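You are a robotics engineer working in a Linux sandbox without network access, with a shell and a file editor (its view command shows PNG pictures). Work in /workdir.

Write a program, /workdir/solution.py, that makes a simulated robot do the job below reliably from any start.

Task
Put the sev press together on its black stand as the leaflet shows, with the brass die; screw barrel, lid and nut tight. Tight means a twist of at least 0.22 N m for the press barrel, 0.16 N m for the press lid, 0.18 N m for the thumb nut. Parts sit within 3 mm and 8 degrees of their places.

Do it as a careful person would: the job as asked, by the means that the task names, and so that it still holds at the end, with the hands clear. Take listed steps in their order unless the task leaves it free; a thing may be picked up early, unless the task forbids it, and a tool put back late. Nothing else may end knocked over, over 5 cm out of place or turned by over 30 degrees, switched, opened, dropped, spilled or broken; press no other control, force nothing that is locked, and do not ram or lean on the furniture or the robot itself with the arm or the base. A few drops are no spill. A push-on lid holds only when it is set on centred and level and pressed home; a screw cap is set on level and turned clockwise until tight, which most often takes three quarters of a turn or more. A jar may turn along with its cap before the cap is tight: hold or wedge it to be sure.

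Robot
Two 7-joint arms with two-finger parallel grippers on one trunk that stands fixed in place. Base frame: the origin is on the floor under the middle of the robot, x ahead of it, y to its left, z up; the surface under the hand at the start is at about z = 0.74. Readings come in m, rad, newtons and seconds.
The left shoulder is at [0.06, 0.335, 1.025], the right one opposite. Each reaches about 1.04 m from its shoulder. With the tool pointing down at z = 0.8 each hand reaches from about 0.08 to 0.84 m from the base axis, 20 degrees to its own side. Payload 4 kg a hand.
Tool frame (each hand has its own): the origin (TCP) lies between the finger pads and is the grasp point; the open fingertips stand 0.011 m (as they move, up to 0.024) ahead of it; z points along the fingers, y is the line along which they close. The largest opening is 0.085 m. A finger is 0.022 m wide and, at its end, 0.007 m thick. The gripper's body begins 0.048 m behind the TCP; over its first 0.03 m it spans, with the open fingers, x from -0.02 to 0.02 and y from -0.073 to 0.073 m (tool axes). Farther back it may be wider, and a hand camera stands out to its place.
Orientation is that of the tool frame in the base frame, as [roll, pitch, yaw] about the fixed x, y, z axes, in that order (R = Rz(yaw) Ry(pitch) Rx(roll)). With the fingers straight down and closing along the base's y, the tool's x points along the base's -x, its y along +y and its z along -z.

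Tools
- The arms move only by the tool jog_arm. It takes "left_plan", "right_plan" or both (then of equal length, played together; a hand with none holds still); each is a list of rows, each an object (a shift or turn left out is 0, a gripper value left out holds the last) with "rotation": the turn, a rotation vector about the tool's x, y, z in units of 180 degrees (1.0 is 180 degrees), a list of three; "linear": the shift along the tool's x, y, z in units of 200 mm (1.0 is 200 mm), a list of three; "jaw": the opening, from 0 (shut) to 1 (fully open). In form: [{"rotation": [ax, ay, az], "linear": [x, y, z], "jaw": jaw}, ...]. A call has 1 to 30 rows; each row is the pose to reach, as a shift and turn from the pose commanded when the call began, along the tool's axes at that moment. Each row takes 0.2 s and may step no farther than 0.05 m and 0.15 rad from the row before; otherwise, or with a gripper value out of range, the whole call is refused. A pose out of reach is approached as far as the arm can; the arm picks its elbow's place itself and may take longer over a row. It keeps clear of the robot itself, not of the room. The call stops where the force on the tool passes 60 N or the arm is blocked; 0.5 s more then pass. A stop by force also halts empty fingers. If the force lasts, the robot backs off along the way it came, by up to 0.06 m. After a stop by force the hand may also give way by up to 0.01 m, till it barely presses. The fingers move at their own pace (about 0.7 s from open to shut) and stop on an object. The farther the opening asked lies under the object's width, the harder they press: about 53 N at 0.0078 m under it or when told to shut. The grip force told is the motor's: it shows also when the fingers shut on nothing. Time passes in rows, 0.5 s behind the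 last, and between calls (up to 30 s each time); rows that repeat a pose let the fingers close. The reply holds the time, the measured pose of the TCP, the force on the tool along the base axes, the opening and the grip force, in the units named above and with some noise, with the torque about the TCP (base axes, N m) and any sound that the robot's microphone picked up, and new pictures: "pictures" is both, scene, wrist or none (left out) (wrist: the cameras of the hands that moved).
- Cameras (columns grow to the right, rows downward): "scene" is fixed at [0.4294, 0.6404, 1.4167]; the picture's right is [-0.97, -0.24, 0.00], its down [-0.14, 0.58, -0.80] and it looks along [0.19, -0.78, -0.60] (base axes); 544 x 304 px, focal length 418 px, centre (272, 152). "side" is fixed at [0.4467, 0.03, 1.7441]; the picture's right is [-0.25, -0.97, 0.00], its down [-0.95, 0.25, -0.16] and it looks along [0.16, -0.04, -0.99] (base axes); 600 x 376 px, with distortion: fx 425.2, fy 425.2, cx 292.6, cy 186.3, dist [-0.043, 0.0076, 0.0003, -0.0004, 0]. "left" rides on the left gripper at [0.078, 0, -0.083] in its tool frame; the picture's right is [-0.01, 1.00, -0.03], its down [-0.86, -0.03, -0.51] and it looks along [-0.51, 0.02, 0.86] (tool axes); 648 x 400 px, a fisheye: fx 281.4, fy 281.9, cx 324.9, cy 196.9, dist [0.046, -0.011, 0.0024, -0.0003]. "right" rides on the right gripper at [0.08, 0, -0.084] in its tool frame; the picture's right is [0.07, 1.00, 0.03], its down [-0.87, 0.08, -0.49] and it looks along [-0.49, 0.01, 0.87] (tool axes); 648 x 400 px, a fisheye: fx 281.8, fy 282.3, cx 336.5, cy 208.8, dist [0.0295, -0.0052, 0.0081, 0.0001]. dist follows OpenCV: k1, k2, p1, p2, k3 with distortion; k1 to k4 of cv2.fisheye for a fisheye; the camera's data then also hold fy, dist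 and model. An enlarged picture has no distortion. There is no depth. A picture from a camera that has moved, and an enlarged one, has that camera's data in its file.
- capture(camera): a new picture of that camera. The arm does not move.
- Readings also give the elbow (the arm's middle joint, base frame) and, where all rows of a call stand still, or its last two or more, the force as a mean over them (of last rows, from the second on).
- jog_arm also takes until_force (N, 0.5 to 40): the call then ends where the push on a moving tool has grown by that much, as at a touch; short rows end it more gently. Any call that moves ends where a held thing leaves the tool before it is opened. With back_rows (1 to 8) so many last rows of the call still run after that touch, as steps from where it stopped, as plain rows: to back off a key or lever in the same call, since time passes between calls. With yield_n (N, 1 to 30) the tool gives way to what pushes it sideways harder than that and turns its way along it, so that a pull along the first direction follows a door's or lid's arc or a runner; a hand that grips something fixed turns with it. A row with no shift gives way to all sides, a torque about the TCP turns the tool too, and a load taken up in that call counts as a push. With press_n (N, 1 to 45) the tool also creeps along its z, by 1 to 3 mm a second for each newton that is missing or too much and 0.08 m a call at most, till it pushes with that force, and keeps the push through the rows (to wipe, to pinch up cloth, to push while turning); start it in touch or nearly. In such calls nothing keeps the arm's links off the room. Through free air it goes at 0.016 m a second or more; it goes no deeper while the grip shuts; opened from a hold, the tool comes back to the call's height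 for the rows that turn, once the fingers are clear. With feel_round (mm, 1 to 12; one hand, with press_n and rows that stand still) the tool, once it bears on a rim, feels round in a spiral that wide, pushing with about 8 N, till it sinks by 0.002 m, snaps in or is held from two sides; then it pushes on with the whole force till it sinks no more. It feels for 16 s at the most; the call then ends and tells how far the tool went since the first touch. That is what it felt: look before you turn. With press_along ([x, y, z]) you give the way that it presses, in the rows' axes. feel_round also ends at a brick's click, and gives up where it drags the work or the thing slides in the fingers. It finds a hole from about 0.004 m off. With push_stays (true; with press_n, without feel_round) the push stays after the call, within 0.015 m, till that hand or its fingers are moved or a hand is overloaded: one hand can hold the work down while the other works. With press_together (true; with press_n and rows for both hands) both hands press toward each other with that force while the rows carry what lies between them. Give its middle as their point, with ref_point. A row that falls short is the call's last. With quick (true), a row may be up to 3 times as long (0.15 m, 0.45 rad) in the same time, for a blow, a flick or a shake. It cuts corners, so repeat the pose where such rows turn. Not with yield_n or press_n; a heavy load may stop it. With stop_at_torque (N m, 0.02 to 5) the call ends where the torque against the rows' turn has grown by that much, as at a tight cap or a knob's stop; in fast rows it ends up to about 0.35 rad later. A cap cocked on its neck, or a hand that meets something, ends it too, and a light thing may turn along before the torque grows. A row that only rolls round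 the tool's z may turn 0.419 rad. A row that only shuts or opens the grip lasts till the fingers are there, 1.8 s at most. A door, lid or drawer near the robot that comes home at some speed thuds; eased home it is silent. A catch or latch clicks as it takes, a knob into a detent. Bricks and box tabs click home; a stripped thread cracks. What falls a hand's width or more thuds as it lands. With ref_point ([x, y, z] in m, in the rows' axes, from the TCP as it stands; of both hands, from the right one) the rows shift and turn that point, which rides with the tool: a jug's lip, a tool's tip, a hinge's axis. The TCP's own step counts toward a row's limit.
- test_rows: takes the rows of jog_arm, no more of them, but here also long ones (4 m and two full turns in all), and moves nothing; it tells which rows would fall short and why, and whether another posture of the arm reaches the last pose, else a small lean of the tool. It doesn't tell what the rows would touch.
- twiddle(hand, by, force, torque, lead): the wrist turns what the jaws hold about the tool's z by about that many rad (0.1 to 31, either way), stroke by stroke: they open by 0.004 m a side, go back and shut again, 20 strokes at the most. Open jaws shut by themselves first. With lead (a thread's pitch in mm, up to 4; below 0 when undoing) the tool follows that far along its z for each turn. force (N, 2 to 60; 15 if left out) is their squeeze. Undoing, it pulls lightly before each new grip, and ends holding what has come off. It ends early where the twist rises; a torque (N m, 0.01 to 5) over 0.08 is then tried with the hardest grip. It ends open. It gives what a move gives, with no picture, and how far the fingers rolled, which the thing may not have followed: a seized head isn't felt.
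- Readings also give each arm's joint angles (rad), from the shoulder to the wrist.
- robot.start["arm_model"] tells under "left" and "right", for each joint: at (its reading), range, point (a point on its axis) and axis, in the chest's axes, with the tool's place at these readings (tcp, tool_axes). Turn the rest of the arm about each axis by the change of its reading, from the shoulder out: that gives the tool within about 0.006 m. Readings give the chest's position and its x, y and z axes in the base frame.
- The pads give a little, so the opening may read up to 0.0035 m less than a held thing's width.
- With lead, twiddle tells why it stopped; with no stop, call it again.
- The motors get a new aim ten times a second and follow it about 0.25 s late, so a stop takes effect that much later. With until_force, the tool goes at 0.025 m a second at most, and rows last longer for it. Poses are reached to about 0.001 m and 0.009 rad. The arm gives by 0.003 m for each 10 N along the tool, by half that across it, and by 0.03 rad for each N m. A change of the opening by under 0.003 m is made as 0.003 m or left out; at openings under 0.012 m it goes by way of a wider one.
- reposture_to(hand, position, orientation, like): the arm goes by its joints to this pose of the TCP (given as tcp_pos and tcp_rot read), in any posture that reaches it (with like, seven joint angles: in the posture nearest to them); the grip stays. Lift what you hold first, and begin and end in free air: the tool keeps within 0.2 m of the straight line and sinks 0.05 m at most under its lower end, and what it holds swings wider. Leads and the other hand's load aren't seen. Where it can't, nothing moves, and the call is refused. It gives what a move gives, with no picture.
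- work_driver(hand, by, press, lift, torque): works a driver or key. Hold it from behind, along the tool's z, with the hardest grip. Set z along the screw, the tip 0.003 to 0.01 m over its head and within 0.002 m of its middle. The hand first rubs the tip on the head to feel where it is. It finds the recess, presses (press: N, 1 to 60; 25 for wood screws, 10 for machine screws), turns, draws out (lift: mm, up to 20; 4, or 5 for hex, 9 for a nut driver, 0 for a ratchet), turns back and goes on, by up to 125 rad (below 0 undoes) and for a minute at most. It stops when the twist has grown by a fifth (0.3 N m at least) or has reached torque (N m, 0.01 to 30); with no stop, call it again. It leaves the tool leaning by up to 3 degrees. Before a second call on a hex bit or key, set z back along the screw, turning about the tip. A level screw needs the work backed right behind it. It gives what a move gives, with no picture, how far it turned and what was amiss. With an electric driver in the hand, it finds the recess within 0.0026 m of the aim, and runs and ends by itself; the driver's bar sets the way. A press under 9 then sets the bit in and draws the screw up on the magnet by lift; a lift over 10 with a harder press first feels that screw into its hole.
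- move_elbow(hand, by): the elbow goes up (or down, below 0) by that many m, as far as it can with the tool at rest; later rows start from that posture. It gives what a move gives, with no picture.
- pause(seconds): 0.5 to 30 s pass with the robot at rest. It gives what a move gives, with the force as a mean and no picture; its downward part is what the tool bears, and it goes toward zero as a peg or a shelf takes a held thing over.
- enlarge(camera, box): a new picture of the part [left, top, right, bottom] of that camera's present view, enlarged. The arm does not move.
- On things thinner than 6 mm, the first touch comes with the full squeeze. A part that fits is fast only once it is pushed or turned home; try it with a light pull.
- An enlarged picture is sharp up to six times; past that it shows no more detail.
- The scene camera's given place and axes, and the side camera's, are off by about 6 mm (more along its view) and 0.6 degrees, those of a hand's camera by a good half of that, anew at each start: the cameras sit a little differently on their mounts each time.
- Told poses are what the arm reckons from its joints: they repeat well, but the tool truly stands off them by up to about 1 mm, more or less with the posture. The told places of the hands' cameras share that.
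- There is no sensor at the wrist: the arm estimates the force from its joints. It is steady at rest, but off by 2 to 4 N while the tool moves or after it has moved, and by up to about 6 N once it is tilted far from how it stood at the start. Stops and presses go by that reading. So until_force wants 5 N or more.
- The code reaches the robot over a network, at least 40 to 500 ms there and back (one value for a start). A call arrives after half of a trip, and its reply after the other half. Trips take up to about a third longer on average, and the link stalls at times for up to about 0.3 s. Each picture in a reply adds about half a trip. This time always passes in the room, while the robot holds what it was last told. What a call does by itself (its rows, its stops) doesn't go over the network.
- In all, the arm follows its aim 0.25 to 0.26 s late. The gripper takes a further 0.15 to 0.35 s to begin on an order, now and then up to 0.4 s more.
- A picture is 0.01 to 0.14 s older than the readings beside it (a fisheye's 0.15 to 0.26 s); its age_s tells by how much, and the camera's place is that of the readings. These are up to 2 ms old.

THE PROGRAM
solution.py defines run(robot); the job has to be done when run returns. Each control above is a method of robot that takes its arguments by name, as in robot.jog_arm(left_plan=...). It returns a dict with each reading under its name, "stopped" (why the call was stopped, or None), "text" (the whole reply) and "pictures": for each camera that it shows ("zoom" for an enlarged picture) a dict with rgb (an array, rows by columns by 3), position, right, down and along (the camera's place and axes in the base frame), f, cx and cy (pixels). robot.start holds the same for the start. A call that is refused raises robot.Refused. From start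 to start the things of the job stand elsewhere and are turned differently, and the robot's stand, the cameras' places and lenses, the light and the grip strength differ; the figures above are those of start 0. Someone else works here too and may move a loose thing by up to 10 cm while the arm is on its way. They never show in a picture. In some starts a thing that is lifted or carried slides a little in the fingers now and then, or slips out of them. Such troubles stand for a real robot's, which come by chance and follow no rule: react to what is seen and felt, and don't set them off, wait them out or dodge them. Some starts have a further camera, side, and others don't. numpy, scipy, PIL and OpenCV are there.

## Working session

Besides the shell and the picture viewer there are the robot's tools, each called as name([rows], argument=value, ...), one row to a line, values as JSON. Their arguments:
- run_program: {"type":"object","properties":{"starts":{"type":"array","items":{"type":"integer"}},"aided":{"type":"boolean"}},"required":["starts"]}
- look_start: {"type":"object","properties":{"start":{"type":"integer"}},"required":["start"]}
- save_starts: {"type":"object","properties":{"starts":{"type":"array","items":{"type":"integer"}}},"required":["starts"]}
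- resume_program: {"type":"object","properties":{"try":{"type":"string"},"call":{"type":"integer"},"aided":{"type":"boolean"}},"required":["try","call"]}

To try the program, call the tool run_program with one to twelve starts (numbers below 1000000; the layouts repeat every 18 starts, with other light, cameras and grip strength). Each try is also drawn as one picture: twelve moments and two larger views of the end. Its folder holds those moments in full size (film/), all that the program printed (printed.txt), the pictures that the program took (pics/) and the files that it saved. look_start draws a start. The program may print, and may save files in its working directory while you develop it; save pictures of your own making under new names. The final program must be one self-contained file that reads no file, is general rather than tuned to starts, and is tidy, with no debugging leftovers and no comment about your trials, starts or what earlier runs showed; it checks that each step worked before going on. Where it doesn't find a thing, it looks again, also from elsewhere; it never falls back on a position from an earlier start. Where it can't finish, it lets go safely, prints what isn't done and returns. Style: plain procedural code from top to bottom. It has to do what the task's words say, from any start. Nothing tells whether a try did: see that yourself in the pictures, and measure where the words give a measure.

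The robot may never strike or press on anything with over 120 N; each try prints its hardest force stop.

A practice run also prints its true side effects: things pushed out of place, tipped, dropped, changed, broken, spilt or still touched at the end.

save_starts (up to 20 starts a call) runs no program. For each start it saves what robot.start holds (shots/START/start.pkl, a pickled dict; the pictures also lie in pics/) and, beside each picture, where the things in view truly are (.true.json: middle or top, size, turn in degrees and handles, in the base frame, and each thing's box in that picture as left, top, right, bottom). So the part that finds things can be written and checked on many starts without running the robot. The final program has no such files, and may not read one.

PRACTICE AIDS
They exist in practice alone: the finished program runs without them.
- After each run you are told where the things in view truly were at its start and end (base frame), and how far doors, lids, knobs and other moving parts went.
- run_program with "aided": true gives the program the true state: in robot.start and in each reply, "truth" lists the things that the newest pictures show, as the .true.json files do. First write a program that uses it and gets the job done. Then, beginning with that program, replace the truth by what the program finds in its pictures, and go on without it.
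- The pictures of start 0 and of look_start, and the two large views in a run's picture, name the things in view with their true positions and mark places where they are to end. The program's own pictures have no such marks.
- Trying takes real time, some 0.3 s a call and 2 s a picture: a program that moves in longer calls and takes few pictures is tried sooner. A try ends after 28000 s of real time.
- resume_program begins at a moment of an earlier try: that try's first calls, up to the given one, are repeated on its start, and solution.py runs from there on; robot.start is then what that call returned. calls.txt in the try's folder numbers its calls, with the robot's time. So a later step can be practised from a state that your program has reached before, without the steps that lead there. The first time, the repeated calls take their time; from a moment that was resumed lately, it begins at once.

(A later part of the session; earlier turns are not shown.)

```bash
cd /workdir && cat src/d_room.py src/e_find.py
```

```text
# ---------------------------------------------------------------- room for the hands

CELL = 0.002
CORNER = np.array([0.1, -0.7])
GRID = np.dstack([*np.meshgrid(CORNER[0] + CELL * np.arange(520), CORNER[1] + CELL * np.arange(760), indexing="ij"),
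                  np.zeros((520, 760))])
COARSE = GRID[2::5, 2::5]
PATCH = GRID[:101, :101] - GRID[50, 50]
LEVELS = np.array([2, 11, 19, 28, 40, 52, 61, 72, 85, 110, 135, 160, 180, 200, 220, 235, 250, 900]) / 1000


def tip(gap):
    """How far the fingertips stand ahead of the TCP."""
    return np.interp(gap, [0, 0.025, 0.045, 0.06, 0.07, 0.085], [0.024, 0.0233, 0.0214, 0.0184, 0.0158, 0.0105])


def finger_boxes(gap):
    """Boxes round the fingers and the palm: half the width in x, then the ranges of y and z."""
    end, inner = tip(gap), gap / 2
    boxes = [(0.011, inner, inner + 0.007, end - 0.038, end),
             (0.008, inner + 0.007, inner + 0.015, end - 0.045, end - 0.018),
             (0.019, inner + 0.002, inner + 0.031, end - 0.062, end - 0.042),
             (0.019, inner * 0.6, inner * 0.5 + 0.05, -0.062, end - 0.062),
             (0.02, 0, 0.064 + gap * 0.1, -0.085, -0.052)]
    return boxes + [(x, -y1, -y0, z0, z1) for x, y0, y1, z0, z1 in boxes]


def box_points(x0, x1, y0, y1, z0, z1, spacing):
    ticks = [np.linspace(low, high, int((high - low) / spacing) + 2) for low, high in ((x0, x1), (y0, y1), (z0, z1))]
    points = np.stack(np.meshgrid(*ticks, indexing="ij"), -1)
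    skin = np.ones(points.shape[:3], bool)
    skin[1:-1, 1:-1, 1:-1] = False
    return points[skin]


def tube_points(radius, z0, z1, spacing):
    angle, z = np.meshgrid(np.arange(0, 2 * np.pi, spacing / radius), np.linspace(z0, z1, int((z1 - z0) / spacing) + 2))
    return np.stack([radius * np.cos(angle), radius * np.sin(angle), z], -1).reshape(-1, 3)


def hand_points(gap):
    """Points on the fingers, the wrist and the cameras, in the tool's frame."""
    fingers = [box_points(-box[0], *box, 0.009 if box[4] > -0.01 else 0.016) for box in finger_boxes(gap)]
    return np.vstack(fingers + [tube_points(0.041, -0.14, -0.08, 0.02), tube_points(0.048, -0.36, -0.14, 0.03),
                                box_points(0.066, 0.105, -0.018, 0.018, -0.118, -0.075, 0.02),
                                box_points(-0.061, -0.04, -0.03, 0.03, -0.125, -0.074, 0.02),
                                box_points(0.04, 0.085, -0.047, 0.047, -0.19, -0.135, 0.03)])


def body_points(name):
    """Points on a part, in its own frame."""
    if name == "handle":
        return box_points(-0.011, 0.011, -0.06, 0.06, 0, 0.018, 0.012)
    section = np.array(SECTIONS[name]) / 1000
    return np.vstack([tube_points(max(radius, next_radius), height, next_height, 0.012)
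                      for (radius, height), (next_radius, next_height) in zip(section, section[1:]) if next_height > height])


def fine(coarse):
    return cv2.resize(coarse.astype(np.float32), GRID.shape[1::-1])


def outside(offsets, size, twist, radius=None):
    """How far some offsets from its middle lie outside a rectangle with round corners."""
    radius = radius or min(size) / 2
    beyond = np.maximum(abs(offsets @ spin(twist))[..., :2] - np.array(size) / 2 + radius, 0)
    return np.hypot(beyond[..., 0], beyond[..., 1]) - radius


def off_plate(points):
    return outside(points - S.stand, (0.138, 0.108), S.long_side, 0.001)


def carve(views):
    """How high things may be at the most: no bare table shows through them in any view."""
    heights, solid = np.zeros(GRID.shape[:2]), np.ones(GRID.shape[:2], bool)
    for low, high in zip(LEVELS, LEVELS[1:]):
        for view in views:
            solid &= read_at(view.bare * view.clear, fine(project(view, COARSE + UP * (S.table + low)))) < 0.5
        heights[solid] = high
    return heights


def press_blocks(built):
    """The stand and the parts on it as upright blocks, by name."""
    def block(size, bottom, top, along=0, across=0, twist=S.long_side):
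        centre = S.stand + spin(twist) @ [along, across, 0] / 1000
        return SimpleNamespace(centre=centre, shape=(np.divide(size, 1000), twist, 0.001 * (size[0] != size[1])),
                               bottom=bottom / 1000, top=top / 1000)

    ahead = -27 * np.sign(np.sin(S.long_side))
    blocks = {"front": block((138, 54), 0, 8, across=-ahead), "back": block((138, 54), 0, 8, across=ahead),
              "bridge": block((122, 28), 61, 71), "disc": block((74, 74), 61, 71), "neck": block((54, 54), 71, 84),
              "leg": block((10, 28), 0, 71, along=56), "other leg": block((10, 28), 0, 71, along=-56),
              "barrel": block((60, 60), 71, 190), "plunger": block((14, 14), 190, 247), "lid": block((60, 60), 178, 196),
              "buffer": block((26, 26), 196, 210), "handle": block((124, 24), 215, 233, twist=S.handle)}
    return {name: value for name, value in blocks.items() if name in built or name not in PARTS}


def map_room(built, without=None, hollow=False):
    """Maps how far each place is from the things at each level. Only a hollow map has room under the bridge."""
    heights = S.heights * (off_plate(GRID) > 0.01)
    if without:
        heights *= off_part(without) > (0.028 if on_rest(without) else 0.016)
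        solid = cv2.morphologyEx((heights > 0).astype(np.uint8), cv2.MORPH_OPEN, disc(3))
        heights *= solid | (off_part(without) > 0.035)   # slivers beside it are its own shadow
    rows = np.arange(len(heights))[:, None] * CELL
    behind_bare = rows - np.maximum.accumulate(np.where(heights == 0, rows, -9), axis=0)
    heights = np.minimum(heights, 0.03 + 1.8 * behind_bare) * (behind_bare < 9)   # the leaflets lean back
    heights[off_walls(GRID) < 0.07] = LEVELS[-1]
    for part in S.lying.values():
        if not without or part.name != without.name:
            off, top = off_part(part), part.stance[1] + min(part.stance[1], height_of(part.name) / 2 + 0.02)
            if part.name == "plunger" and part.stance[0] == 0:
                off += 0.013
            heights = np.maximum(heights, top * (off < 0))
    free = heights <= LEVELS[:-1, None, None]
    for block in press_blocks(built).values():
        free[(LEVELS[:-1] < block.top) & (LEVELS[1:] > block.bottom * hollow)] &= outside(GRID - block.centre, *block.shape) > 0
    S.room = np.dstack([cv2.distanceTransform(level.astype(np.uint8), cv2.DIST_L2, 5) * CELL for level in free])


def placed(pose, points):
    return pose[:3] + points @ axes(*pose[3:]).T


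def room_at(points):
    """How far some points are from the things on the table."""
    rows, columns = np.clip(np.round((points[:, :2] - CORNER) / CELL), 0, np.array(GRID.shape[:2]) - 1).astype(int).T
    heights = np.maximum(points[:, 2:] - S.table, LEVELS[0])
    return np.hypot(S.room[rows, columns], heights - np.clip(heights, LEVELS[:-1], LEVELS[1:])).min()


def clearance(pose, points):
    return room_at(placed(pose, points))


def route(hand, start, goal, points, low=False):
    """Row poses for a way that goes up, across and down, no higher than the things between ask for."""
    way = np.array([start] + steps(start, [goal], 0.03))
    if low:
        way[:, 2] = np.where(np.hypot(*(way[:, :3] - S.stand).T[:2]) < 0.13, way[:, 2].max(), way[:, 2].min())
    for pose in way:
        pose[2] += max(S.table + 0.035 - placed(pose, points)[:, 2].min(), 0)
        while clearance(within_reach(hand, pose), points) < 0.02 and pose[2] < S.table + 0.42:
            pose[2] += 0.01
    heights = ndimage.maximum_filter1d(way[:, 2], 3)
    way[:, 2] = np.minimum(np.maximum.accumulate(heights), np.maximum.accumulate(heights[::-1])[::-1])
    return steps(start, [within_reach(hand, pose) for pose in steps(start, [*way, goal])[:-1]] + [goal, goal])


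def riding(hand, gap):
    """Points on a hand and on what it holds."""
    hold = S.holds.get(hand)
    return np.vstack([hand_points(gap), hold.points]) if hold else hand_points(gap)


def travel(hand, goal, gap=None):
    """Goes to a pose, over whatever lies between. A load is kept low over the table, and the elbow up."""
    start, points = pose_of(hand), riding(hand, max(gap or 0, gap_of(hand)))
    way = route(hand, start, goal, points, low=hand in S.holds)
    if hand in S.holds and not can_follow(hand, way):
        way = route(hand, start, goal, points)
    for leg in np.array_split(way, 1 if hand in S.holds else 1 + int(np.linalg.norm((goal - start)[3:]) / 0.8)):
        if play({hand: leg}, gap)["stopped"]:
            raise Trouble(f"the {hand} arm was stopped on its way: {S.read['stopped']}")
        if elbow_out(hand) > 0.07:
            raise_elbow(hand)
    # After a stop, the pose that the robot holds to may differ from the one that was read then.
    if np.linalg.norm(tool(hand)[0] - goal[:3]) > 0.002 or abs(tool(hand)[1] - axes(*goal[3:])).max() > 0.014:
        note("SHORT", (tool(hand)[0] - goal[:3]) * 1000, np.abs(tool(hand)[1] - axes(*goal[3:])).max())
        S.aim[hand] = tool(hand)
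        move(hand, goal, goal)
        if np.linalg.norm(tool(hand)[0] - goal[:3]) > 0.03:
            raise Trouble(f"the {hand} arm fell short of its goal")


def at_rest(hand):
    return np.linalg.norm(pose_of(hand) - rest_pose(hand)) < 0.01


def park(hand, afresh=False):
    """Takes a hand out of the way, and untwists its arm if need be."""
    if afresh or not at_rest(hand):
        if play({hand: route(hand, pose_of(hand), rest_pose(hand), riding(hand, gap_of(hand)))})["stopped"]:
            raise Trouble(f"the {hand} arm was stopped on its way back: {S.read['stopped']}")
        joints = S.read[hand + "_joint angles"]
        twisted = abs(joints[0]) > 1.9 or max(abs(joints[4]), abs(joints[6])) > 1.4 or min(joints[1], joints[5]) < 0
        if afresh or twisted or not -0.15 < elbow_out(hand) < 0.03:
            straighten(hand)


# ---------------------------------------------------------------- finding things

SURVEY_SHIFTS = [(0, 0), (-0.08, 0.02), (0.03, 0.08)]


def survey(shift):
    """Both hands look down on the table from four places each."""
    for hand in HANDS:
        park(hand)
    views = []
    for x, y in ((0.5, 0.31), (0.69, 0.11), (0.69, 0.3), (0.5, 0.11)):
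        ways = {}
        for hand, across in zip(HANDS, (y, y - 0.38)):
            pose = np.array([x + shift[0], S.middle + across + shift[1], S.table + 0.31, 0, 0.4, 0])
            ways[hand] = steps(pose_of(hand), [within_reach(hand, pose)] * 2)
        reply = play(ways, FULL_GAP, pictures="wrist")
        if reply["stopped"]:
            raise Trouble("the arms were stopped while looking: " + reply["stopped"])
        views += [wide_view(hand, reply) for hand in HANDS]
    for view in views:
        mark_table(view)
    return views


def from_above(views, rate, height):
    """A map of the table with a rating of the colours seen at some height, steep views counting most."""
    total, weights = 0, 1e-9
    points = COARSE + UP * (S.table + height)
    for view in views:
        pixels = fine(project(view, points))
        steep = (view.eye[2] - points[..., 2]) / np.linalg.norm(view.eye - points, axis=2)
        weight = read_at(view.clear, pixels) * fine(steep ** 12)
        total, weights = total + weight * read_at(rate(view), pixels), weights + weight
    return (total / weights).astype(np.float32)


def peaks(image, spacing, count):
    """The places of the highest peaks of a map."""
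    rows, columns = np.nonzero((image == cv2.dilate(image, disc(spacing / CELL))) & (image > 0.02))
    order = np.argsort(-image[rows, columns])[:count]
    return GRID[rows[order], columns[order]] + UP * S.table


def steepest(views, point, count):
    """The views that look most nearly straight down on a point, with no finger in the way."""
    patch = point + level_shifts(0.02, 0.01)[None]
    clear = [view for view in views if read_at(view.clear, project(view, patch)).mean() > 0.9]
    return sorted(clear, key=lambda view: np.linalg.norm(view.eye - point))[:count]


def ramp(value, low, high):
    return np.clip((value - low) / (high - low), 0, 1)


def black(view):
    light, red, yellow = cv2.split(view.colour)
    return ramp(light, -0.3, -0.55) * ramp(np.hypot(red, yellow), 0.35, 0.2)


def find_stand(views):
    """The middle of the stand's neck and the heading of the stand's long side, or None."""
    dark = from_above(views, black, 0.008)
    rating = 1.8 * cv2.blur(dark, (55, 55)) - 1.8 * cv2.blur(dark, (95, 95))
    found = []
    for spot in peaks(rating, 0.06, 3):
        near = steepest(views, spot + UP * NECK, 4)
        if len(near) > 1:
            found += [(locate(near, "neck", spot + UP * (NECK + rise), LEVEL, 0.018, LOOSE), near)
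                      for rise in (-0.012, -0.006, 0, 0.006, 0.012)]
    if not found:
        return None
    neck, near = max(found, key=lambda fit: fit[0].score)
    plate = locate(near, "plate", neck.place - UP * NECK, LEVEL, 0.01, LOOSE, np.arange(-1.57, 1.57, 0.04))
    note("stand", neck.place, neck.score, plate.score)
    return (neck.place, twist_of(plate.turn) + QUARTER) if min(neck.score, plate.score) > 0.3 else None


def fit_mount(pad_view, neck_views, neck):
    """How a camera really sits on its hand, and where the neck is for that arm; None if they don't show."""
    still = [0.004, 0.004, 0.01, 0.003, 0.003, 0.003]
    slack = np.array([0.004, 0.003, 0.006, 0.006, 0.006, 0.006])
    pad_view.clear[:] = 1

    def misfit(values, found):
        out = [values[:6]]
        for view, (own, pixels, normals, weights) in found:
            points = view.tool[0] + own @ view.tool[1].T if view is pad_view else neck + values[6:] / 1000 + own
            off = project(view, points, mounted(view, values[:6] * slack)) - pixels
            out.append((off * normals).sum(1) * weights * (0.5 if view is pad_view else 0.25))
        return np.concatenate(out)

    values = np.zeros(9)
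    for reach, depth in ((0.014, 0.024), (0.003, 0)):
        pads = locate([pad_view], "pads", *pad_view.tool, reach, still, depth=depth)
        necks = [locate([view], "neck", neck + values[6:] / 1000, LEVEL, reach, still, depth=depth) for view in neck_views]
        least = max(0.85 * max(fit.score for fit in necks), 0.5)
        note("mount scores", np.array([fit.score for fit in [pads] + necks]))
        found = [(view, nearest_edges(view, fit.name, fit.place, fit.turn, 0.0006))
                 for view, fit in zip([pad_view] + neck_views, [pads] + necks) if fit.score > (0.5 if fit is pads else least)]
        if len(found) < 4:
            return None
        values = least_squares(misfit, values, args=(found,), loss="soft_l1").x
        for view in [pad_view] + neck_views:
            view.eye, view.axes = mounted(view, values[:6] * slack)
    return values[:6] * slack, neck + values[6:] / 1000
```

```bash
cd /workdir && cat src/f_parts.py
```

```text
# ---------------------------------------------------------------- finding the parts

def brass(view):
    _, red, yellow = cv2.split(view.colour)
    return ramp(yellow - abs(red), 0.03, 0.2)


def reddish(view):
    _, red, yellow = cv2.split(view.colour)
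    return ramp(red - 0.6 * abs(yellow), 0.04, 0.14)


def grey(view):
    light, red, yellow = cv2.split(view.colour)
    return ramp(light, -0.8, -0.5) * ramp(np.hypot(red, np.maximum(yellow, -0.5 * yellow)), 0.22, 0.11)


def plain(view):
    return grey(view) * ramp(view.colour[..., 0], -0.6, -0.3) * (1 - view.bare)


# For each part: its colour, and the ways it may rest, the usual one first. Such a stance is the
# tilt about the part's y, the height of its middle, and its size seen from above along x and y.
ON_REST = (0, 0.015, 0.024, 0.024)
LOOKS = {
    "die": (brass, [(0, 0.0055, 0.045, 0.045), (np.pi, 0.0055, 0.045, 0.045), (QUARTER, 0.0225, 0.014, 0.045)]),
    "ring": (reddish, [(0, 0.004, 0.056, 0.056)]),
    "barrel": (plain, [(1.625, 0.0283, 0.125, 0.056), (0, 0.0595, 0.062, 0.062)]),
    "plunger": (plain, [(0, 0.078, 0.044, 0.044), (1.69, 0.0133, 0.16, 0.018)]),
    "lid": (brass, [(0, 0.009, 0.059, 0.059), (np.pi, 0.009, 0.059, 0.059), (QUARTER, 0.0294, 0.02, 0.059)]),
    "buffer": (black, [(0, 0.007, 0.026, 0.026), (QUARTER, 0.0129, 0.016, 0.026)]),
    "handle": (reddish, [(0, 0.009, 0.024, 0.122), (QUARTER, 0.011, 0.02, 0.122)]),
    "washer": (grey, [ON_REST, (0, 0.001, 0.024, 0.024)]),
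    "nut": (brass, [(0, 0.006, 0.028, 0.028), (QUARTER, 0.0137, 0.014, 0.028)]),
}
ALL_ROUND = np.linspace(0, 2 * np.pi, 29, endpoint=False)
HALF_ROUND = np.arange(0, np.pi, 0.03)


def middle_of(part):
    return part.place + part.turn[:, 2] * height_of(part.name) / 2


def span_of(name):
    return max(LOOKS[name][1][0][2:])


def margin_of(name):
    """How much to show round a part in a close view. Seen too closely, the nut's knurl drowns its outline."""
    return 0.036 if name == "nut" else 0.016


def twist_of(turn):
    return np.arctan2(-turn[0, 1], turn[1, 1])


def off_part(part):
    return outside(GRID - middle_of(part), part.stance[2:], twist_of(part.turn))


def on_rest(part):
    return part.stance == ON_REST


def colour_share(views, part):
    """How much of a part's outline has the colour that it should have."""
    shares = []
    for view in views:
        pixels = outline_in(view, part.name, part.place, part.turn)[1]
        millimetre = view.lens["f"] / np.linalg.norm(part.place - view.eye) / 1000
        rating = cv2.dilate(LOOKS[part.name][0](view), disc(max(0.7 * millimetre, 1.5)))
        shares.append(read_at(rating, pixels[None]).mean() if len(pixels) else 0)
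    return np.mean(shares)


def leaning_stances(name):
    """The ways a part may lie when it is propped on something."""
    long = height_of(name) > 0.1
    last = max(QUARTER, *(stance[0] for stance in LOOKS[name][1]))
    for tilt in np.arange(1, 2.2, 0.1) if long else np.arange(0.1, last, 0.22):
        points = (body_points(name) - UP * height_of(name) / 2) @ tilted(tilt).T
        yield (tilt, 0.002 - points[:, 2].min(), *np.ptp(points[:, :2], axis=0))


def floor_under(point):
    return np.r_[point[:2], S.table + 0.008 * (off_plate(point) < 0)]


def fit_stance(views, name, stance, spot, twists, seeds=3, reach=0.013):
    """Fits a part that rests on a spot or near it."""
    turn = tilted(stance[0])
    askew = 0.06 if off_plate(spot) < max(stance[2:]) / 2 or spot[2] > S.table or stance not in LOOKS[name][1] else 0.003
    part = locate(views, name, spot + UP * stance[1] - turn[:, 2] * height_of(name) / 2, turn, reach,
                  [0.004, 0.004, 0.0007 + 0.04 * askew, askew, askew, 0.05], twists if stance[2] != stance[3] else [0], seeds=seeds)
    part.stance, part.floor = stance, spot[2]
    return part


def both_ways(twist, count, step):
    """Some twists round a given one and round its opposite."""
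    return np.add.outer([twist, twist + np.pi], (np.arange(count) - count // 2) * step).ravel()


def rims(views, radius, height):
    """A map of how well a circle shows at some height, in the two views that show it best."""
    x, y = PATCH[..., 0], PATCH[..., 1]
    band = abs(np.hypot(x, y) - radius) < 0.6 * CELL
    circle, maps = band / band.sum() * np.exp(2j * np.arctan2(y, x)), []
    for view in views:
        pixels = fine(project(view, COARSE + UP * (S.table + height)))
        along_x, along_y = np.gradient(read_at(view.colour, pixels)[..., 0])
        edges = (along_x + 1j * along_y) ** 2
        edges *= read_at(view.clear, pixels) / (abs(edges) + (4 * view.grain) ** 2)
        maps.append(cv2.dilate(cv2.filter2D(edges.real, -1, circle.real) + cv2.filter2D(edges.imag, -1, circle.imag), None))
    return cv2.GaussianBlur(np.sort(maps, 0)[-2:].mean(0), (0, 0), 0.7)


def blobs(seen, size, twist):
    """A map of how well a patch of some size stands out from what is round it."""
    off = outside(PATCH, size, twist)
    body, surround = off < 0, abs(off - 0.007) < 0.004
    return cv2.filter2D(seen, -1, body / body.sum() - surround / surround.sum())


def candidates(views, name, stance, breadth=1.0, rise=0.0):
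    """Things that may be this part in this stance, on a stretch of table round the stand or on a low thing there."""
    colour, (_, height, *size) = LOOKS[name][0], stance
    taken = (S.heights > 0).astype(np.uint8)
    large = cv2.morphologyEx(taken * (off_plate(GRID) > 0), cv2.MORPH_OPEN, np.ones((85, 85)))
    twists = np.arange(0, np.pi, 0.1) if size[0] != size[1] else [0]
    if name == "washer":   # bare steel may be just as grey as the table
        ratings = [rims(views, size[0] / 2, rise + height)]
    else:
        seen = from_above(views, colour, rise + (height if height < 0.07 else 0.01)) * (taken > large)
        ratings = [blobs(seen, size, twist) for twist in twists]
    found = []
    count = (4 if len(twists) > 1 else 7) * (2 if colour in (plain, grey) else 1)
    handy = outside(GRID - [S.stand[0] - 0.06, S.stand[1], 0], (0.72, breadth), 0, 0.1) < 0
    for spot in peaks(np.max(ratings, 0) * (handy > cv2.dilate(large, disc(6))), 0.025, count):
        row, column = np.round((spot[:2] - CORNER) / CELL).astype(int)
        twist = twists[np.argmax([rating[row, column] for rating in ratings])]
        near = steepest(views, spot, 4)
        if near and all(apart(spot, decoy) > 0.012 for decoy in S.decoys[name]):
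            part = fit_stance(near, name, stance, floor_under(spot) + UP * rise, both_ways(twist, 5, 0.07),
                              reach=max(0.013, max(size) / 4))
            part.merit = part.score * ramp(colour_share(near, part), 0.4, 0.9)
            found += [part] * int(part.merit > 0.08)
    return sorted(found, key=lambda part: -part.merit)


def blocks_over(floor):
    return [block for block in press_blocks(S.built).values() if block.top > floor - S.table + 0.01]


def blank_blocks(views, blocks):
    for block in blocks:
        patch = block.centre + PATCH[outside(PATCH, *block.shape) < 0.0015]
        for view in views:
            blank(view, np.vstack([patch + UP * max(block.bottom, 0.025), patch + UP * block.top]))
    return views


def look_round(shift):
    """Surveys the table anew, with the tall parts that still lie on it."""
    views = blank_blocks(survey(shift), blocks_over(S.table))
    S.heights = carve(views)
    S.walls = GRID[0, (S.heights == 0).sum(0) > 20, 1][[0, -1]]
    S.lying = {name: part for name in ("barrel", "plunger") if name not in S.built
               for part in candidates(views, name, LOOKS[name][1][0])[:1]}
    map_room(S.built)
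    return views


def hidden_share(point, eye, blocks):
    """How much of what lies round a point is hidden from an eye by some blocks."""
    rays = point + level_shifts(0.015, 0.0075)[:, None] + np.linspace(0.02, 0.8, 50)[:, None] * (eye - point)
    heights, hidden = rays[..., 2] - S.table, np.zeros(len(rays), bool)
    for block in blocks:
        hidden |= ((outside(rays - block.centre, *block.shape) < 0) & (block.bottom < heights) & (heights < block.top)).any(1)
    return hidden.mean()


def look_closely(hand, point, radius, distance, blocks=()):
    """Two enlarged pictures of a point, from above and at a slant, or from lower down where blocks are in the way."""
    views, points = [], hand_points(FULL_GAP)
    steep = [(0, 0, 0.5), (0, 0, 0.3), (0, 0, 0.1)]
    slanted = [(-0.5, 0, 0.7), (-0.4, 0, 0.45), (0, 0.45, 0.5), (0, -0.45, 0.5), (0.2, 0.4, 0.15), (0.2, -0.4, 0.15)]
    low = [viewpoint(hand, point + spin(heading) @ [ahead, 0, height], heading, lean)
           for ahead, height, lean in ((-0.16, 0.24, 0.7), (-0.22, 0.2, 0.9))
           for heading in bearing(hand, point) + np.array([0, 0.5, -0.5, 1, -1, 1.5, -1.5, 2, -2])]
    for choices in (steep, slanted):
        poses = [viewpoint(hand, point + spin(heading) @ [ahead, aside, 1] * distance, heading, lean)
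                 for heading in bearing(hand, point) + SIDE[hand] * np.array([0, 0.7]) for ahead, aside, lean in choices] + low
        costs = []
        for rank, pose in enumerate(poses):
            eye = placed(pose, camera_on(hand))
            costs.append(0.05 * rank + min(strain(hand, pose), 6) + min(crowding(clearance(pose, points) - 0.01), 50)
                         + 8 * hidden_share(point, eye, blocks)
                         + 20 * any(np.linalg.norm(eye - view.eye) < 0.25 * distance for view in views))
        best = [poses[rank] for rank in np.argsort(costs)[:12] if costs[rank] < min(costs) + 10]
        travel(hand, next((pose for pose in best if can_follow(hand, route(hand, pose_of(hand), pose, points))), best[0]), FULL_GAP)
        views.append(close_view(hand, point, radius))
    return blank_blocks(views, blocks)


def look_at_spot(spot, radius):
    """Two close views of a spot where a part may rest."""
    hand = "left" if spot[1] > 0 else "right"
    park(OTHER[hand])
    height = 0.42 if apart(spot, S.stand) < 0.2 and S.built else 0.34
    return look_closely(hand, spot + UP * 0.01, radius, S.table + height - spot[2] - 0.01, blocks_over(spot[2]))


def inspect(guess):
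    """Looks closely at what may be a part. Returns the part in the stance that fits best."""
    name, spot, twist = guess.name, np.r_[middle_of(guess)[:2], guess.floor], twist_of(guess.turn)
    views = look_at_spot(spot, max(*guess.stance[2:], height_of(name)) / 2 + 0.025)

    def fitted(stance, twists, seeds):
        fit = fit_stance(views, name, stance, spot, twists, seeds)
        if span_of(name) < 0.05:   # other things have the same outline as the small parts
            fit.score *= ramp(colour_share(views, fit), 0.15, 0.4)
        return fit

    def worth(fit):
        return (fit.score - 0.3) * sum(len(outline_in(view, name, fit.place, fit.turn)[0]) for view in views)

    fits = [fitted(stance, both_ways(twist, 9, 0.03) if stance == guess.stance else ALL_ROUND, 3) for stance in LOOKS[name][1]]
    part = max(fits, key=worth)
    if on_rest(part):
        rest = locate(views, "rest", part.place - UP * 0.014, LEVEL, 0.006, LOOSE, HALF_ROUND)
        part.turn, part.score = rest.turn, min(part.score, rest.score + 0.35)
        note("rest", rest.score)
    note("inspect", name, np.array([fit.score for fit in fits]), part.stance[0], middle_of(part), twist_of(part.turn), colour_share(views, part))
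    if part.score < PARTS[name].sure + 0.2 * (name == "ring"):   # a propped ring fits fairly well as a flat one
        twists = both_ways(twist, 11, 0.05) if max(guess.stance[2:]) > 0.1 else ALL_ROUND
        propped = max((fitted(stance, twists, 2) for stance in leaning_stances(name)), key=worth)
        note("leaning", propped.score, worth(propped) / worth(part), np.arccos(propped.turn[2, 2]), middle_of(propped))
        if worth(propped) > worth(part) * (1 if part.score < PARTS[name].sure else 1.12):
            return propped
    return part


def on_block(name, block):
    """What looks most like a part that has fallen on a block of the stand or the press."""
    top, offsets = block.centre + UP * block.top, level_shifts(0.08, 0.018)
    views = look_at_spot(top, max(block.shape[0]) / 2 + 0.025)
    fits = [fit_stance(views, name, stance, top + offset, ALL_ROUND, 1)
            for offset in offsets[outside(offsets, *block.shape) < 0.005] for stance in LOOKS[name][1] if stance != ON_REST]
    return max(fits, key=lambda fit: fit.score)


def guesses(name, views, usual, breadth):
    """Things that may be a part, the likeliest first. The wider searches are made only once they are needed."""
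    yield from usual[:1]
    others = usual + [part for stance in LOOKS[name][1][1:] for part in candidates(views, name, stance, breadth)]
    others.sort(key=lambda part: -part.merit)
    yield from others[:3]
    flat = next(stance for stance in LOOKS[name][1] if stance != ON_REST)
    raised = [part for rise in (0.011, 0.018) for part in candidates(views, name, flat, breadth, rise)]
    yield from sorted(raised, key=lambda part: -part.merit)[:2]
    for key, block in press_blocks(S.built).items():
        if key in ("front", "back", "bridge", "lid", "handle") and height_of(name) < 0.1:
            yield on_block(name, block)
    yield from others[3:8]


def find(name):
    for shift, breadth in zip(SURVEY_SHIFTS, (1.0, 1.0, 1.3)):
        views = look_round(shift)
        usual, tried = candidates(views, name, LOOKS[name][1][0], breadth), []
        usual.sort(key=lambda part: name == "nut" and apart(part.place, S.nut) > 0.012)
        for guess in guesses(name, views, usual, breadth):
            note("guess", name, guess.stance[0], middle_of(guess), guess.score)
            if any(np.linalg.norm(middle_of(guess) - middle) < 0.012 for middle in tried):
                continue
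            tried.append(middle_of(guess))
            part = inspect(guess)
            if part.score > PARTS[name].sure:
                S.decoys[name] += [middle_of(other) for other in usual if apart(other.place, part.place) > 0.12]
                return part
    raise Lost(f"the {name} is nowhere to be seen")
```

```bash
cd /workdir && cat src/g_plan.py src/i_job.py
```

```text
# ---------------------------------------------------------------- choosing grips

def kind_of(width, squeeze, corner, entry, rest, home, pitch, lean, sure, guide):
    sizes = dict(width=width, squeeze=squeeze, corner=corner, entry=entry, rest=rest, home=home, pitch=pitch)
    return SimpleNamespace(**{key: value / 1000 for key, value in sizes.items()}, lean=lean, sure=sure, guide=guide)


# In the leaflet's order. In mm: the width in the grip, the squeeze, the height of the pads' lowest
# corner over the part's foot; the foot's height over the table where the part meets the press, where
# it comes to rest and where it is home; the thread's pitch. Then the best lean, the score of a fit
# that can be trusted, and the thing by which the part is aimed.
PARTS = {
    "die": kind_of(45, 3.5, 4.5, 82, 79, 79, 0, 0.3, 0.55, "neck"),
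    "ring": kind_of(6, 3.5, 3, 90, 82, 82, 0, 0, 0.6, "die"),
    "barrel": kind_of(51, 8, 80, 90, 78, 71, 3, 0.45, 0.4, None),
    "plunger": kind_of(12, 7, 106, 190, 90, 90, 0, 0.55, 0.45, "barrel"),
    "lid": kind_of(59, 6, 3, 246, 185, 178, 3, 0.55, 0.55, "stud"),
    "buffer": kind_of(25.6, 2.5, 2, 246, 196, 196, 0, 0.45, 0.58, "stud"),
    "handle": kind_of(22, 6, 2.5, 246, 215, 215, 0, 0.6, 0.55, "stud"),
    "washer": kind_of(24, 4, -5, 246, 233, 233, 0, 0.45, 0.7, "stud"),
    "nut": kind_of(28, 6, 3, 246, 242.5, 235, 1.25, 0.5, 0.57, "stud"),
}
OFF_CENTRE = {"ring": 0.0237}   # the soft ring is held by its wall
LET_FALL = {"ring": 0.005, "washer": 0.006}   # the fingers keep these from going all the way down
EITHER_WAY_UP = ("ring", "buffer", "handle", "washer", "nut")
OFF_BEARING = np.arange(-2.4, 2.41, 0.2)
HOVER = 0.03
NUDGES = [toward(2.4 * k) * (0.001 + 0.00015 * k) for k in range(9)]


def open_gap(name):
    return PARTS[name].width + (0.018 if name in ("ring", "barrel", "plunger") else 0.01)


def stands(part):
    return part.turn[2, 2] > 0.7


def lies_well(part):
    """Tells whether a part lies plainly on the table, and has not been missed there again and again."""
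    return (part.stance in LOOKS[part.name][1] and part.floor == S.table and (part.name != "handle" or stands(part))
            and sum(apart(part.place, place) < 0.006 for place in S.missed) < 2)


def pads_on(point, floor, width, heading, lean, roll=0.0):
    """The pose with the pads on a point, or as far above it as keeps them over a floor."""
    turn = axes(heading, lean, roll)
    lowest = point[2] - abs(turn[2]) @ [0.011, width / 2 + 0.016, 0.012]
    return np.r_[point - turn[:, 2] * (tip(width) - 0.012) + UP * max(floor - lowest, 0), heading, lean, roll]


def by_corners(pose):
    """Shifts a pose so that the pads' lowest corners come to what was under their middles."""
    ahead = 0.011 * np.cos(pose[4]) * np.clip(pose[4] / 0.15, -1, 1) - 0.012 * np.sin(pose[4])
    return shifted(pose, 0.8 * ahead * toward(pose[3]))


def is_thin(part):
    return part.name == "washer" and not on_rest(part)


def grasp_pose(part, *angles):
    kind = PARTS[part.name]
    if is_thin(part):
        return by_corners(pads_on(part.place, part.floor, kind.width, *angles))
    if stands(part):
        point = part.place + part.turn[:, 2] * kind.corner - axes(*angles)[:, 1] * OFF_CENTRE.get(part.name, 0)
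        return pads_on(point, point[2], kind.width, *angles)
    point = part.place + part.turn[:, 2] * max(kind.corner, height_of(part.name) / 2)
    return pads_on(point, middle_of(part)[2] - part.stance[1] + 0.002, kind.width, *angles)


def points_of(part):
    return part.place + body_points(part.name) @ part.turn.T


def hold_of(part, place, turn):
    """How a part lies in a hand, in the tool's frame, and the lean at which it stands upright."""
    axis = turn.T @ part.turn[:, 2]
    return SimpleNamespace(name=part.name, middle=turn.T @ (middle_of(part) - place), points=(points_of(part) - place) @ turn,
                           axis=axis, lean=np.arctan2(axis[0], -axis[2]), gap=open_gap(part.name))


def load_at(hold, place, turn):
    """The foot and axes of a held part."""
    own = turn @ axes(-QUARTER, hold.lean).T
    return place + turn @ hold.middle - own[:, 2] * height_of(hold.name) / 2, own


def pose_with(hold, middle, *angles):
    """The pose that brings a held part's middle to a place."""
    return np.r_[middle - axes(*angles) @ hold.middle, angles]


def upright_at(hold, foot, heading):
    return pose_with(hold, foot + UP * height_of(hold.name) / 2, heading, hold.lean, 0)


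def crowding(room):
    return np.inf if room < 0.002 else 5000 * max(0.02 - room, 0) ** 2


def table_cost(hand, pose, points, floor=0.0):
    """How poor a pose close to the table is. What is no higher than a floor does not count as in the way."""
    cost, where = strain(hand, shifted(pose, UP * HOVER)), placed(pose, points)
    if cost == np.inf or where[points[:, 2] < -0.012, 2].min() < max(S.table + 0.006, floor + 0.003):
        return np.inf
    where[:, 2] = np.maximum(where[:, 2], floor + 0.01)
    cost += sum(2 * np.exp(-6 * np.sum((pose - other)[3:] ** 2)) for other in S.tried if apart(pose, other) < 0.015)
    cost += 30 * max(0.17 - apart(pose, rest_pose(OTHER[hand])), 0)
    return cost + crowding(room_at(where)) + abs(pose[1] - S.shoulder[hand][1])


def grasps(part):
    """All ways to take a part from where it lies, as (cost, hand, pose)."""
    points, twist, found = hand_points(open_gap(part.name)), twist_of(part.turn), []
    for hand in HANDS:
        headings, rolls = bearing(hand, part.place) + OFF_BEARING, [0]
        if part.name == "handle":
            headings = [twist - QUARTER, twist + QUARTER]
        elif abs(part.turn[2, 2]) < 0.7:
            headings, rolls = [twist, twist + np.pi], [0, -0.25, 0.25, -0.5, 0.5] if part.name == "barrel" else [0]
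        elif on_rest(part):
            headings = headings[abs(np.sin(headings - twist)) < 0.45]
        for heading in headings:
            for lean in np.arange(-0.8, 1.06, 0.1):
                for roll in rolls:
                    pose = grasp_pose(part, outward(hand, part.place, heading), lean, roll)
                    cost = table_cost(hand, pose, points) + 2 * abs(roll)
                    if part.name == "washer":
                        cost += 2 * np.sin(heading - twist) ** 2 if on_rest(part) else 6 * abs(lean - 0.6)
                    found += [(cost, hand, pose)] * int(cost < np.inf)
    return sorted(found, key=lambda grasp: grasp[0])


def ends_on_press(hand, hold):
    """Poses with a held part over the press, as (cost, pose)."""
    kind, points = PARTS[hold.name], hand_points(open_gap(hold.name))
    if not (abs(hold.lean) < 1.7 if hold.name == "barrel" else -0.01 < hold.lean < 0.8):
        return []
    ends = []
    for heading in bearing(hand, S.stand) + OFF_BEARING:
        high, low = (upright_at(hold, S.axis[hand] + UP * height, heading) for height in (kind.entry + HOVER, kind.rest))
        cost = max(strain(hand, high), strain(hand, low)) + (1.5 if kind.lean else 8) * abs(abs(hold.lean) - kind.lean)
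        if hold.name == "handle":
            cost += strain(hand, swung(low, S.axis[hand], -SIDE[hand] * 1.8))
        if cost < np.inf:
            ends.append((cost + crowding(clearance(low, points[points[:, 2] < -0.07])), high))
    return ends


def ends_on_table(hand, hold):
    """Poses with a held part on a free spot of the table, as nearly in its usual stance as may be, as (cost, pose)."""
    handy = np.linalg.norm(GRID[..., :2] - [S.stand[0] - 0.2, SIDE[hand] * 0.12], axis=2)
    spot = GRID.reshape(-1, 3)[np.argmax(np.minimum(S.room[..., 0], 0.12) - 0.25 * handy - (S.heights > 0))]
    points, usual, on_side = hand_points(hold.gap), LOOKS[hold.name][1][0][0], LOOKS[hold.name][1][-1][0]
    leans = np.r_[-0.8:1.25:0.2, np.clip(wrap(hold.lean + np.array([usual, -usual, on_side, -on_side])), -0.8, 1.1)]
    choices, ends = [], []
    for lean, roll in product(np.unique(leans.round(3)), (0, 1, -1) if abs(hold.axis[1]) > 0.7 else [0]):
        up = axes(0, lean, roll)[2]
        upright, bottom = up @ hold.axis, (hold.points @ up).min()
        tilt = np.arccos(np.clip(abs(upright) if hold.name in EITHER_WAY_UP else upright, -1, 1))
        height = up @ hold.middle - min(bottom, (points[points[:, 2] > -0.07] @ up).min() - 0.007)
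        amiss = abs(tilt - usual)
        if amiss > {"plunger": 0.2, "lid": 0.9}.get(hold.name, np.pi):   # it would topple, so it is laid on its side first
            amiss = 1 + abs(tilt - on_side)
        choices.append((amiss + 0.01 * abs(lean) + 30 * height * abs(roll), height, lean, roll))
    for amiss, height, lean, roll in sorted(choices)[:5]:
        for heading in bearing(hand, spot) + OFF_BEARING[::2]:
            pose = pose_with(hold, spot + UP * (S.table + height), heading, lean, roll)
            ends.append((6 * amiss + table_cost(hand, pose, points) + bool(usual) * abs(np.cos(heading)), pose))
    return ends


def two_best(ends):
    """The cheapest of some ends, and the cheapest with quite another heading."""
    ends = sorted((end for end in ends if end[0] < np.inf), key=lambda end: end[0])
    return ends[:1] + [end for end in ends if abs(end[1][3] - ends[0][1][3]) > 0.7][:1]


def can_pass(hand, start, onward, points):
    """Tells whether an arm can go to a pose and on along a way, from where it is or else from its rest."""
    def passes():
        there = route(hand, pose_of(hand), start, points)
        return can_follow(hand, there) and can_follow(hand, there + onward)

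    park(OTHER[hand])
    if not at_rest(hand):
        if passes():
            return True
        park(hand, afresh=True)
    return passes()


def plan(part, onto_press):
    """The best way to take a part and bring it onto the press or to a free spot: hand, grasp and end pose."""
    map_room(S.built, part)
    options, ends, failed = [], {}, []
    for cost, hand, pose in grasps(part):
        hold = hold_of(part, pose[:3], axes(*pose[3:]))
        key = hand, round(hold.lean, 1) if abs(hold.axis[1]) < 0.7 else np.sign(hold.axis[1])
        if key not in ends:
            ends[key] = two_best((ends_on_press if onto_press else ends_on_table)(hand, hold))
        options += [(cost + more, hand, pose, hold, end) for more, end in ends[key]]
    points = hand_points(open_gap(part.name))
    for cost, hand, pose, hold, end in sorted(options, key=lambda option: option[0]):
        key = np.r_[SIDE[hand], pose[3:], end[3]]
        if len(failed) < 30 and all(abs(key - other).max() > 0.23 for other in failed):
            onward = route(hand, pose, end, np.vstack([points, hold.points]))
            room = min(clearance(passed, points) for passed in onward)
            note("plan", part.name, onto_press, hand, cost, pose, end, room)
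            if room >= 0.002 and can_pass(hand, pose, onward, points):
                return hand, pose, end
            failed.append(key)
    return None


def rough_grasps(part):
    """Ways to pinch a part just as it lies, coming along the fingers' own line, as (cost, hand, start, pose, width)."""
    middle, axis, body, found = middle_of(part), part.turn[:, 2], points_of(part), []
    floor = max(part.floor, body[:, 2].min())
    lengthwise = part.turn[:, 1] if part.name == "handle" else axis
    places = [(0, twist_of(part.turn) + swing, 0) for swing in np.arange(24) * np.pi / 12]
    if np.ptp(body @ (lengthwise * [1, 1, 0])) > 0.09:
        headings = np.arctan2(lengthwise[1], lengthwise[0]) + np.array([0, np.pi])
        places = product((0, -0.025, 0.025, -0.045, 0.045), headings, (0, -0.3, 0.3, -0.6, 0.6))
    map_room(S.built, part, hollow=True)
    for (offset, heading, roll), hand in product(places, HANDS):
        point, across = middle + offset * lengthwise, axes(heading, 0, roll)[:, 1]
        width = np.ptp(body[abs((body - point) @ lengthwise) < 0.025] @ across)
        points = hand_points(width + 0.012)
        by_faces = abs(across @ axis) > 0.7
        lowest = middle[2] + 0.001 if by_faces and not roll else floor + 0.001   # held high, it can be tipped off its edge
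        for lean in np.arange(-0.6, 1.25, 0.2) if width < 0.07 else []:
            pose = pads_on(point, lowest, width, outward(hand, point, heading), lean, roll)
            pose, cost = (by_corners(pose), 4 * abs(lean - 0.6)) if is_thin(part) else (pose, 0.3 * abs(lean - 0.1))
            way = [shifted(pose, -axes(*pose[3:])[:, 2] * back) for back in (0.09, 0.06, 0.04, 0.02, 0)]
            cost += max(table_cost(hand, passed, points, floor) for passed in way)
            cost += 30 * width + 20 * abs(offset) + (8 if part.name == "handle" else 2) * abs(roll) + 4 * min(abs(across @ axis), 0.3)
            found += [(cost, hand, way[0], pose, width)] * int(cost < np.inf)
    map_room(S.built)
    return sorted(found, key=lambda grasp: grasp[0])


# ---------------------------------------------------------------- the job

PATIENCE = 4500   # seconds, after which a mishap ends the work


def measure_up(shift):
    """Finds the stand, and with its neck how each camera really sits. Tells whether that worked."""
    found = find_stand(survey(shift))
    if not found:
        return False
    neck, S.long_side = found
    S.middle = neck[1]
    pad_views = {hand: close_view(hand, tool(hand)[0], 0.062) for hand in HANDS}
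    fits = {}
    for hand in HANDS:
        park(OTHER[hand])
        views = []
        for swing, lean, distance, ahead in ((-1.5, 0.3, 0.26, 0), (-0.7, 0.7, 0.26, -0.03), (0, 0.5, 0.33, 0),
                                             (0, 0.1, 0.25, 0), (0.7, 0.7, 0.26, -0.03), (1.5, 0.3, 0.26, 0)):
            heading = bearing(hand, neck) + swing
            travel(hand, viewpoint(hand, neck + UP * distance + toward(heading) * ahead, heading, lean))
            views.append(close_view(hand, neck, 0.042))
        fits[hand] = fit_mount(pad_views[hand], views, neck)
        if not fits[hand]:
            return False
        note("mount", hand, fits[hand][0] * 1000, fits[hand][1])
    S.mount = {hand: fit[0] for hand, fit in fits.items()}
    S.axis = {hand: fit[1] - UP * NECK for hand, fit in fits.items()}
    S.stand = np.mean(list(S.axis.values()), 0)
    S.table = S.stand[2]
    return True


def shift_aside(part):
    """Moves a part to a free spot, and turns it toward its usual stance."""
    way = plan(part, False) if lies_well(part) else None
    if way:
        take(way[0], part, way[1])
    set_down(way[0] if way else snatch(part))


def take_stock():
    """Tells the press's nut from others like it, and notes the parts that the growing press would hem in."""
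    views = look_round(SURVEY_SHIFTS[0])
    found = {name: candidates(views, name, LOOKS[name][1][0]) for name in PARTS}
    kit = np.mean([S.stand] + [parts[0].place for name, parts in found.items() if parts and name != "nut"], 0)
    nuts = sorted((nut for nut in found["nut"] if nut.merit > 0.55 * found["nut"][0].merit),
                  key=lambda nut: np.linalg.norm(nut.place - kit))
    note("stock", *[np.array([part.merit for part in parts[:2]]).round(2) for parts in found.values()], *[nut.place for nut in nuts])
    while nuts and nuts[0].merit < PARTS["nut"].sure and inspect(nuts[0]).score < PARTS["nut"].sure:
        del nuts[0]
    found["nut"], S.nut, S.decoys["nut"] = nuts, nuts[0].place if nuts else kit, [nut.place for nut in nuts[1:]]
    for name in ("lid", "buffer", "handle", "nut"):
        for part in found[name][:1]:
            map_room(list(PARTS)[:list(PARTS).index(name)], part)
            if off_plate(part.place) < 0.1 and not any(cost < 1.8 and -0.01 < pose[4] < 0.8 for cost, _, pose in grasps(part)):
                S.hemmed.append(name)
    note("hemmed", S.hemmed)


def let_go():
    """Sets down whatever a hand still holds, and takes both out of the way."""
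    for hand in list(S.holds):
        with suppress(Trouble, S.robot.Refused):
            set_down(hand)
    S.holds.clear()
    for hand in sorted(HANDS, key=lambda hand: -tool(hand)[0][2]):
        if gap_of(hand) < FULL_GAP - 0.005:
            grip(hand, gap_of(hand) + 0.022)
        for _ in range(3):
            with suppress(Trouble, S.robot.Refused):
                S.aim[hand] = tool(hand)
                park(hand, afresh=True)
                break
        else:
            straighten(hand)


def set_on(hand, part, grasp, heading):
    """Takes a part and sets it on the press. Returns it as it sits there."""
    name = part.name
    take(hand, part, grasp)
    slide_on(hand, heading)
    if name == "handle":
        turn_along_stand(hand)
        S.handle = pose_of(hand)[3]
    release(hand, open_gap(name))
    map_room(S.built + [name], part)
    part = eased_on_press(hand, name)
    if not part:
        raise Trouble(f"the {name} did not stay on the press")
    return part


def fetch(name, disturbed):
    """Finds a part and brings it to the press. Returns the hand, and the part as it sits there."""
    for _ in range(5):
        part = find(name)
        way = plan(part, True) if lies_well(part) and (stands(part) or name == "barrel") else None
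        if way:
            break
        shift_aside(part)
    else:
        raise Trouble(f"the {name} won't lie so that it can be set on")
    hand, grasp, end = way
    for last in S.built[-1:] * disturbed:
        if last not in TIGHT and not any(seated(which, on_press(which, last), PARTS[last].rest) for which in (hand, OTHER[hand])):
            S.built.pop()
            raise Trouble(f"the {last} has been knocked out of its place")
        park(OTHER[hand])
    return hand, set_on(hand, part, grasp, end[3])


def set_anew(hand, part):
    """Lifts a part that has caught on the press, and sets it on again."""
    headings = bearing(hand, S.stand) + OFF_BEARING
    if part.name == "handle":
        headings = outward(hand, S.stand, S.handle + np.array([0, np.pi]))
    grasp = min((grasp_pose(part, heading, PARTS[part.name].lean) for heading in headings),
                key=lambda pose: strain(hand, shifted(pose, UP * (PARTS[part.name].entry + HOVER - part.height))))
    return set_on(hand, part, grasp, grasp[3])


def tighten(hand, part):
    """Screws a part tight. Returns it as it sits then."""
    name = part.name
    if name == "nut":
        park(hand)
        steady_handle(OTHER[hand])
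    screw(hand, part)
    if name == "nut":
        let_go()
    part = on_press(hand, name)
    if not seated(hand, part, PARTS[name].home):
        raise Trouble(f"the {name} is not screwed home")
    if name == "nut" and abs(np.sin(S.handle - S.long_side)) > 0.08:
        raise Trouble("the handle does not lie along the stand")
    return part


def fit_part(name, disturbed):
    """Fits a part. After a mishap, it may be on the press already."""
    part = None
    if disturbed:
        hand = HANDS[S.mishaps % 2]
        map_room(S.built + [name])
        part = eased_on_press(hand, name)
    if not part:
        hand, part = fetch(name, disturbed)
    if not seated(hand, part, PARTS[name].rest):
        part = set_anew(hand, part)
    if not seated(hand, part, PARTS[name].rest):
        raise Trouble(f"the {name} does not sit in its place")
    S.fitted = tighten(hand, part) if name in TIGHT else part
    S.built.append(name)


def assemble(disturbed=False):
    """Moves the hemmed parts out, then fits all in their order. After a mishap it takes up the work again."""
    while len(S.built) < len(PARTS):
        try:
            if S.hemmed:
                shift_aside(find(S.hemmed.pop()))
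            else:
                fit_part(list(PARTS)[len(S.built)], disturbed)
                disturbed = False
        except (Trouble, S.robot.Refused) as trouble:
            note("TROUBLE", trouble)
            S.mishaps += 1
            if S.mishaps > 16 or S.read["t"] > PATIENCE:
                raise
            print(f"{trouble}; trying again")
            let_go()
            disturbed = True


def run(robot):
    begin(robot)
    try:
        for hand in HANDS:
            straighten(hand)
        if not any(measure_up(shift) for shift in SURVEY_SHIFTS):
            raise Lost("the stand is nowhere to be seen")
        take_stock()
        assemble()
        print("The press is together, " + ("but " + "; ".join(S.doubts) if S.doubts else "with barrel, lid and nut tight") + ".")
    except (Lost, Trouble, robot.Refused) as reason:
        print(f"Not done: {', '.join(name for name in PARTS if name not in S.built)} ({reason}).")
    let_go()
```

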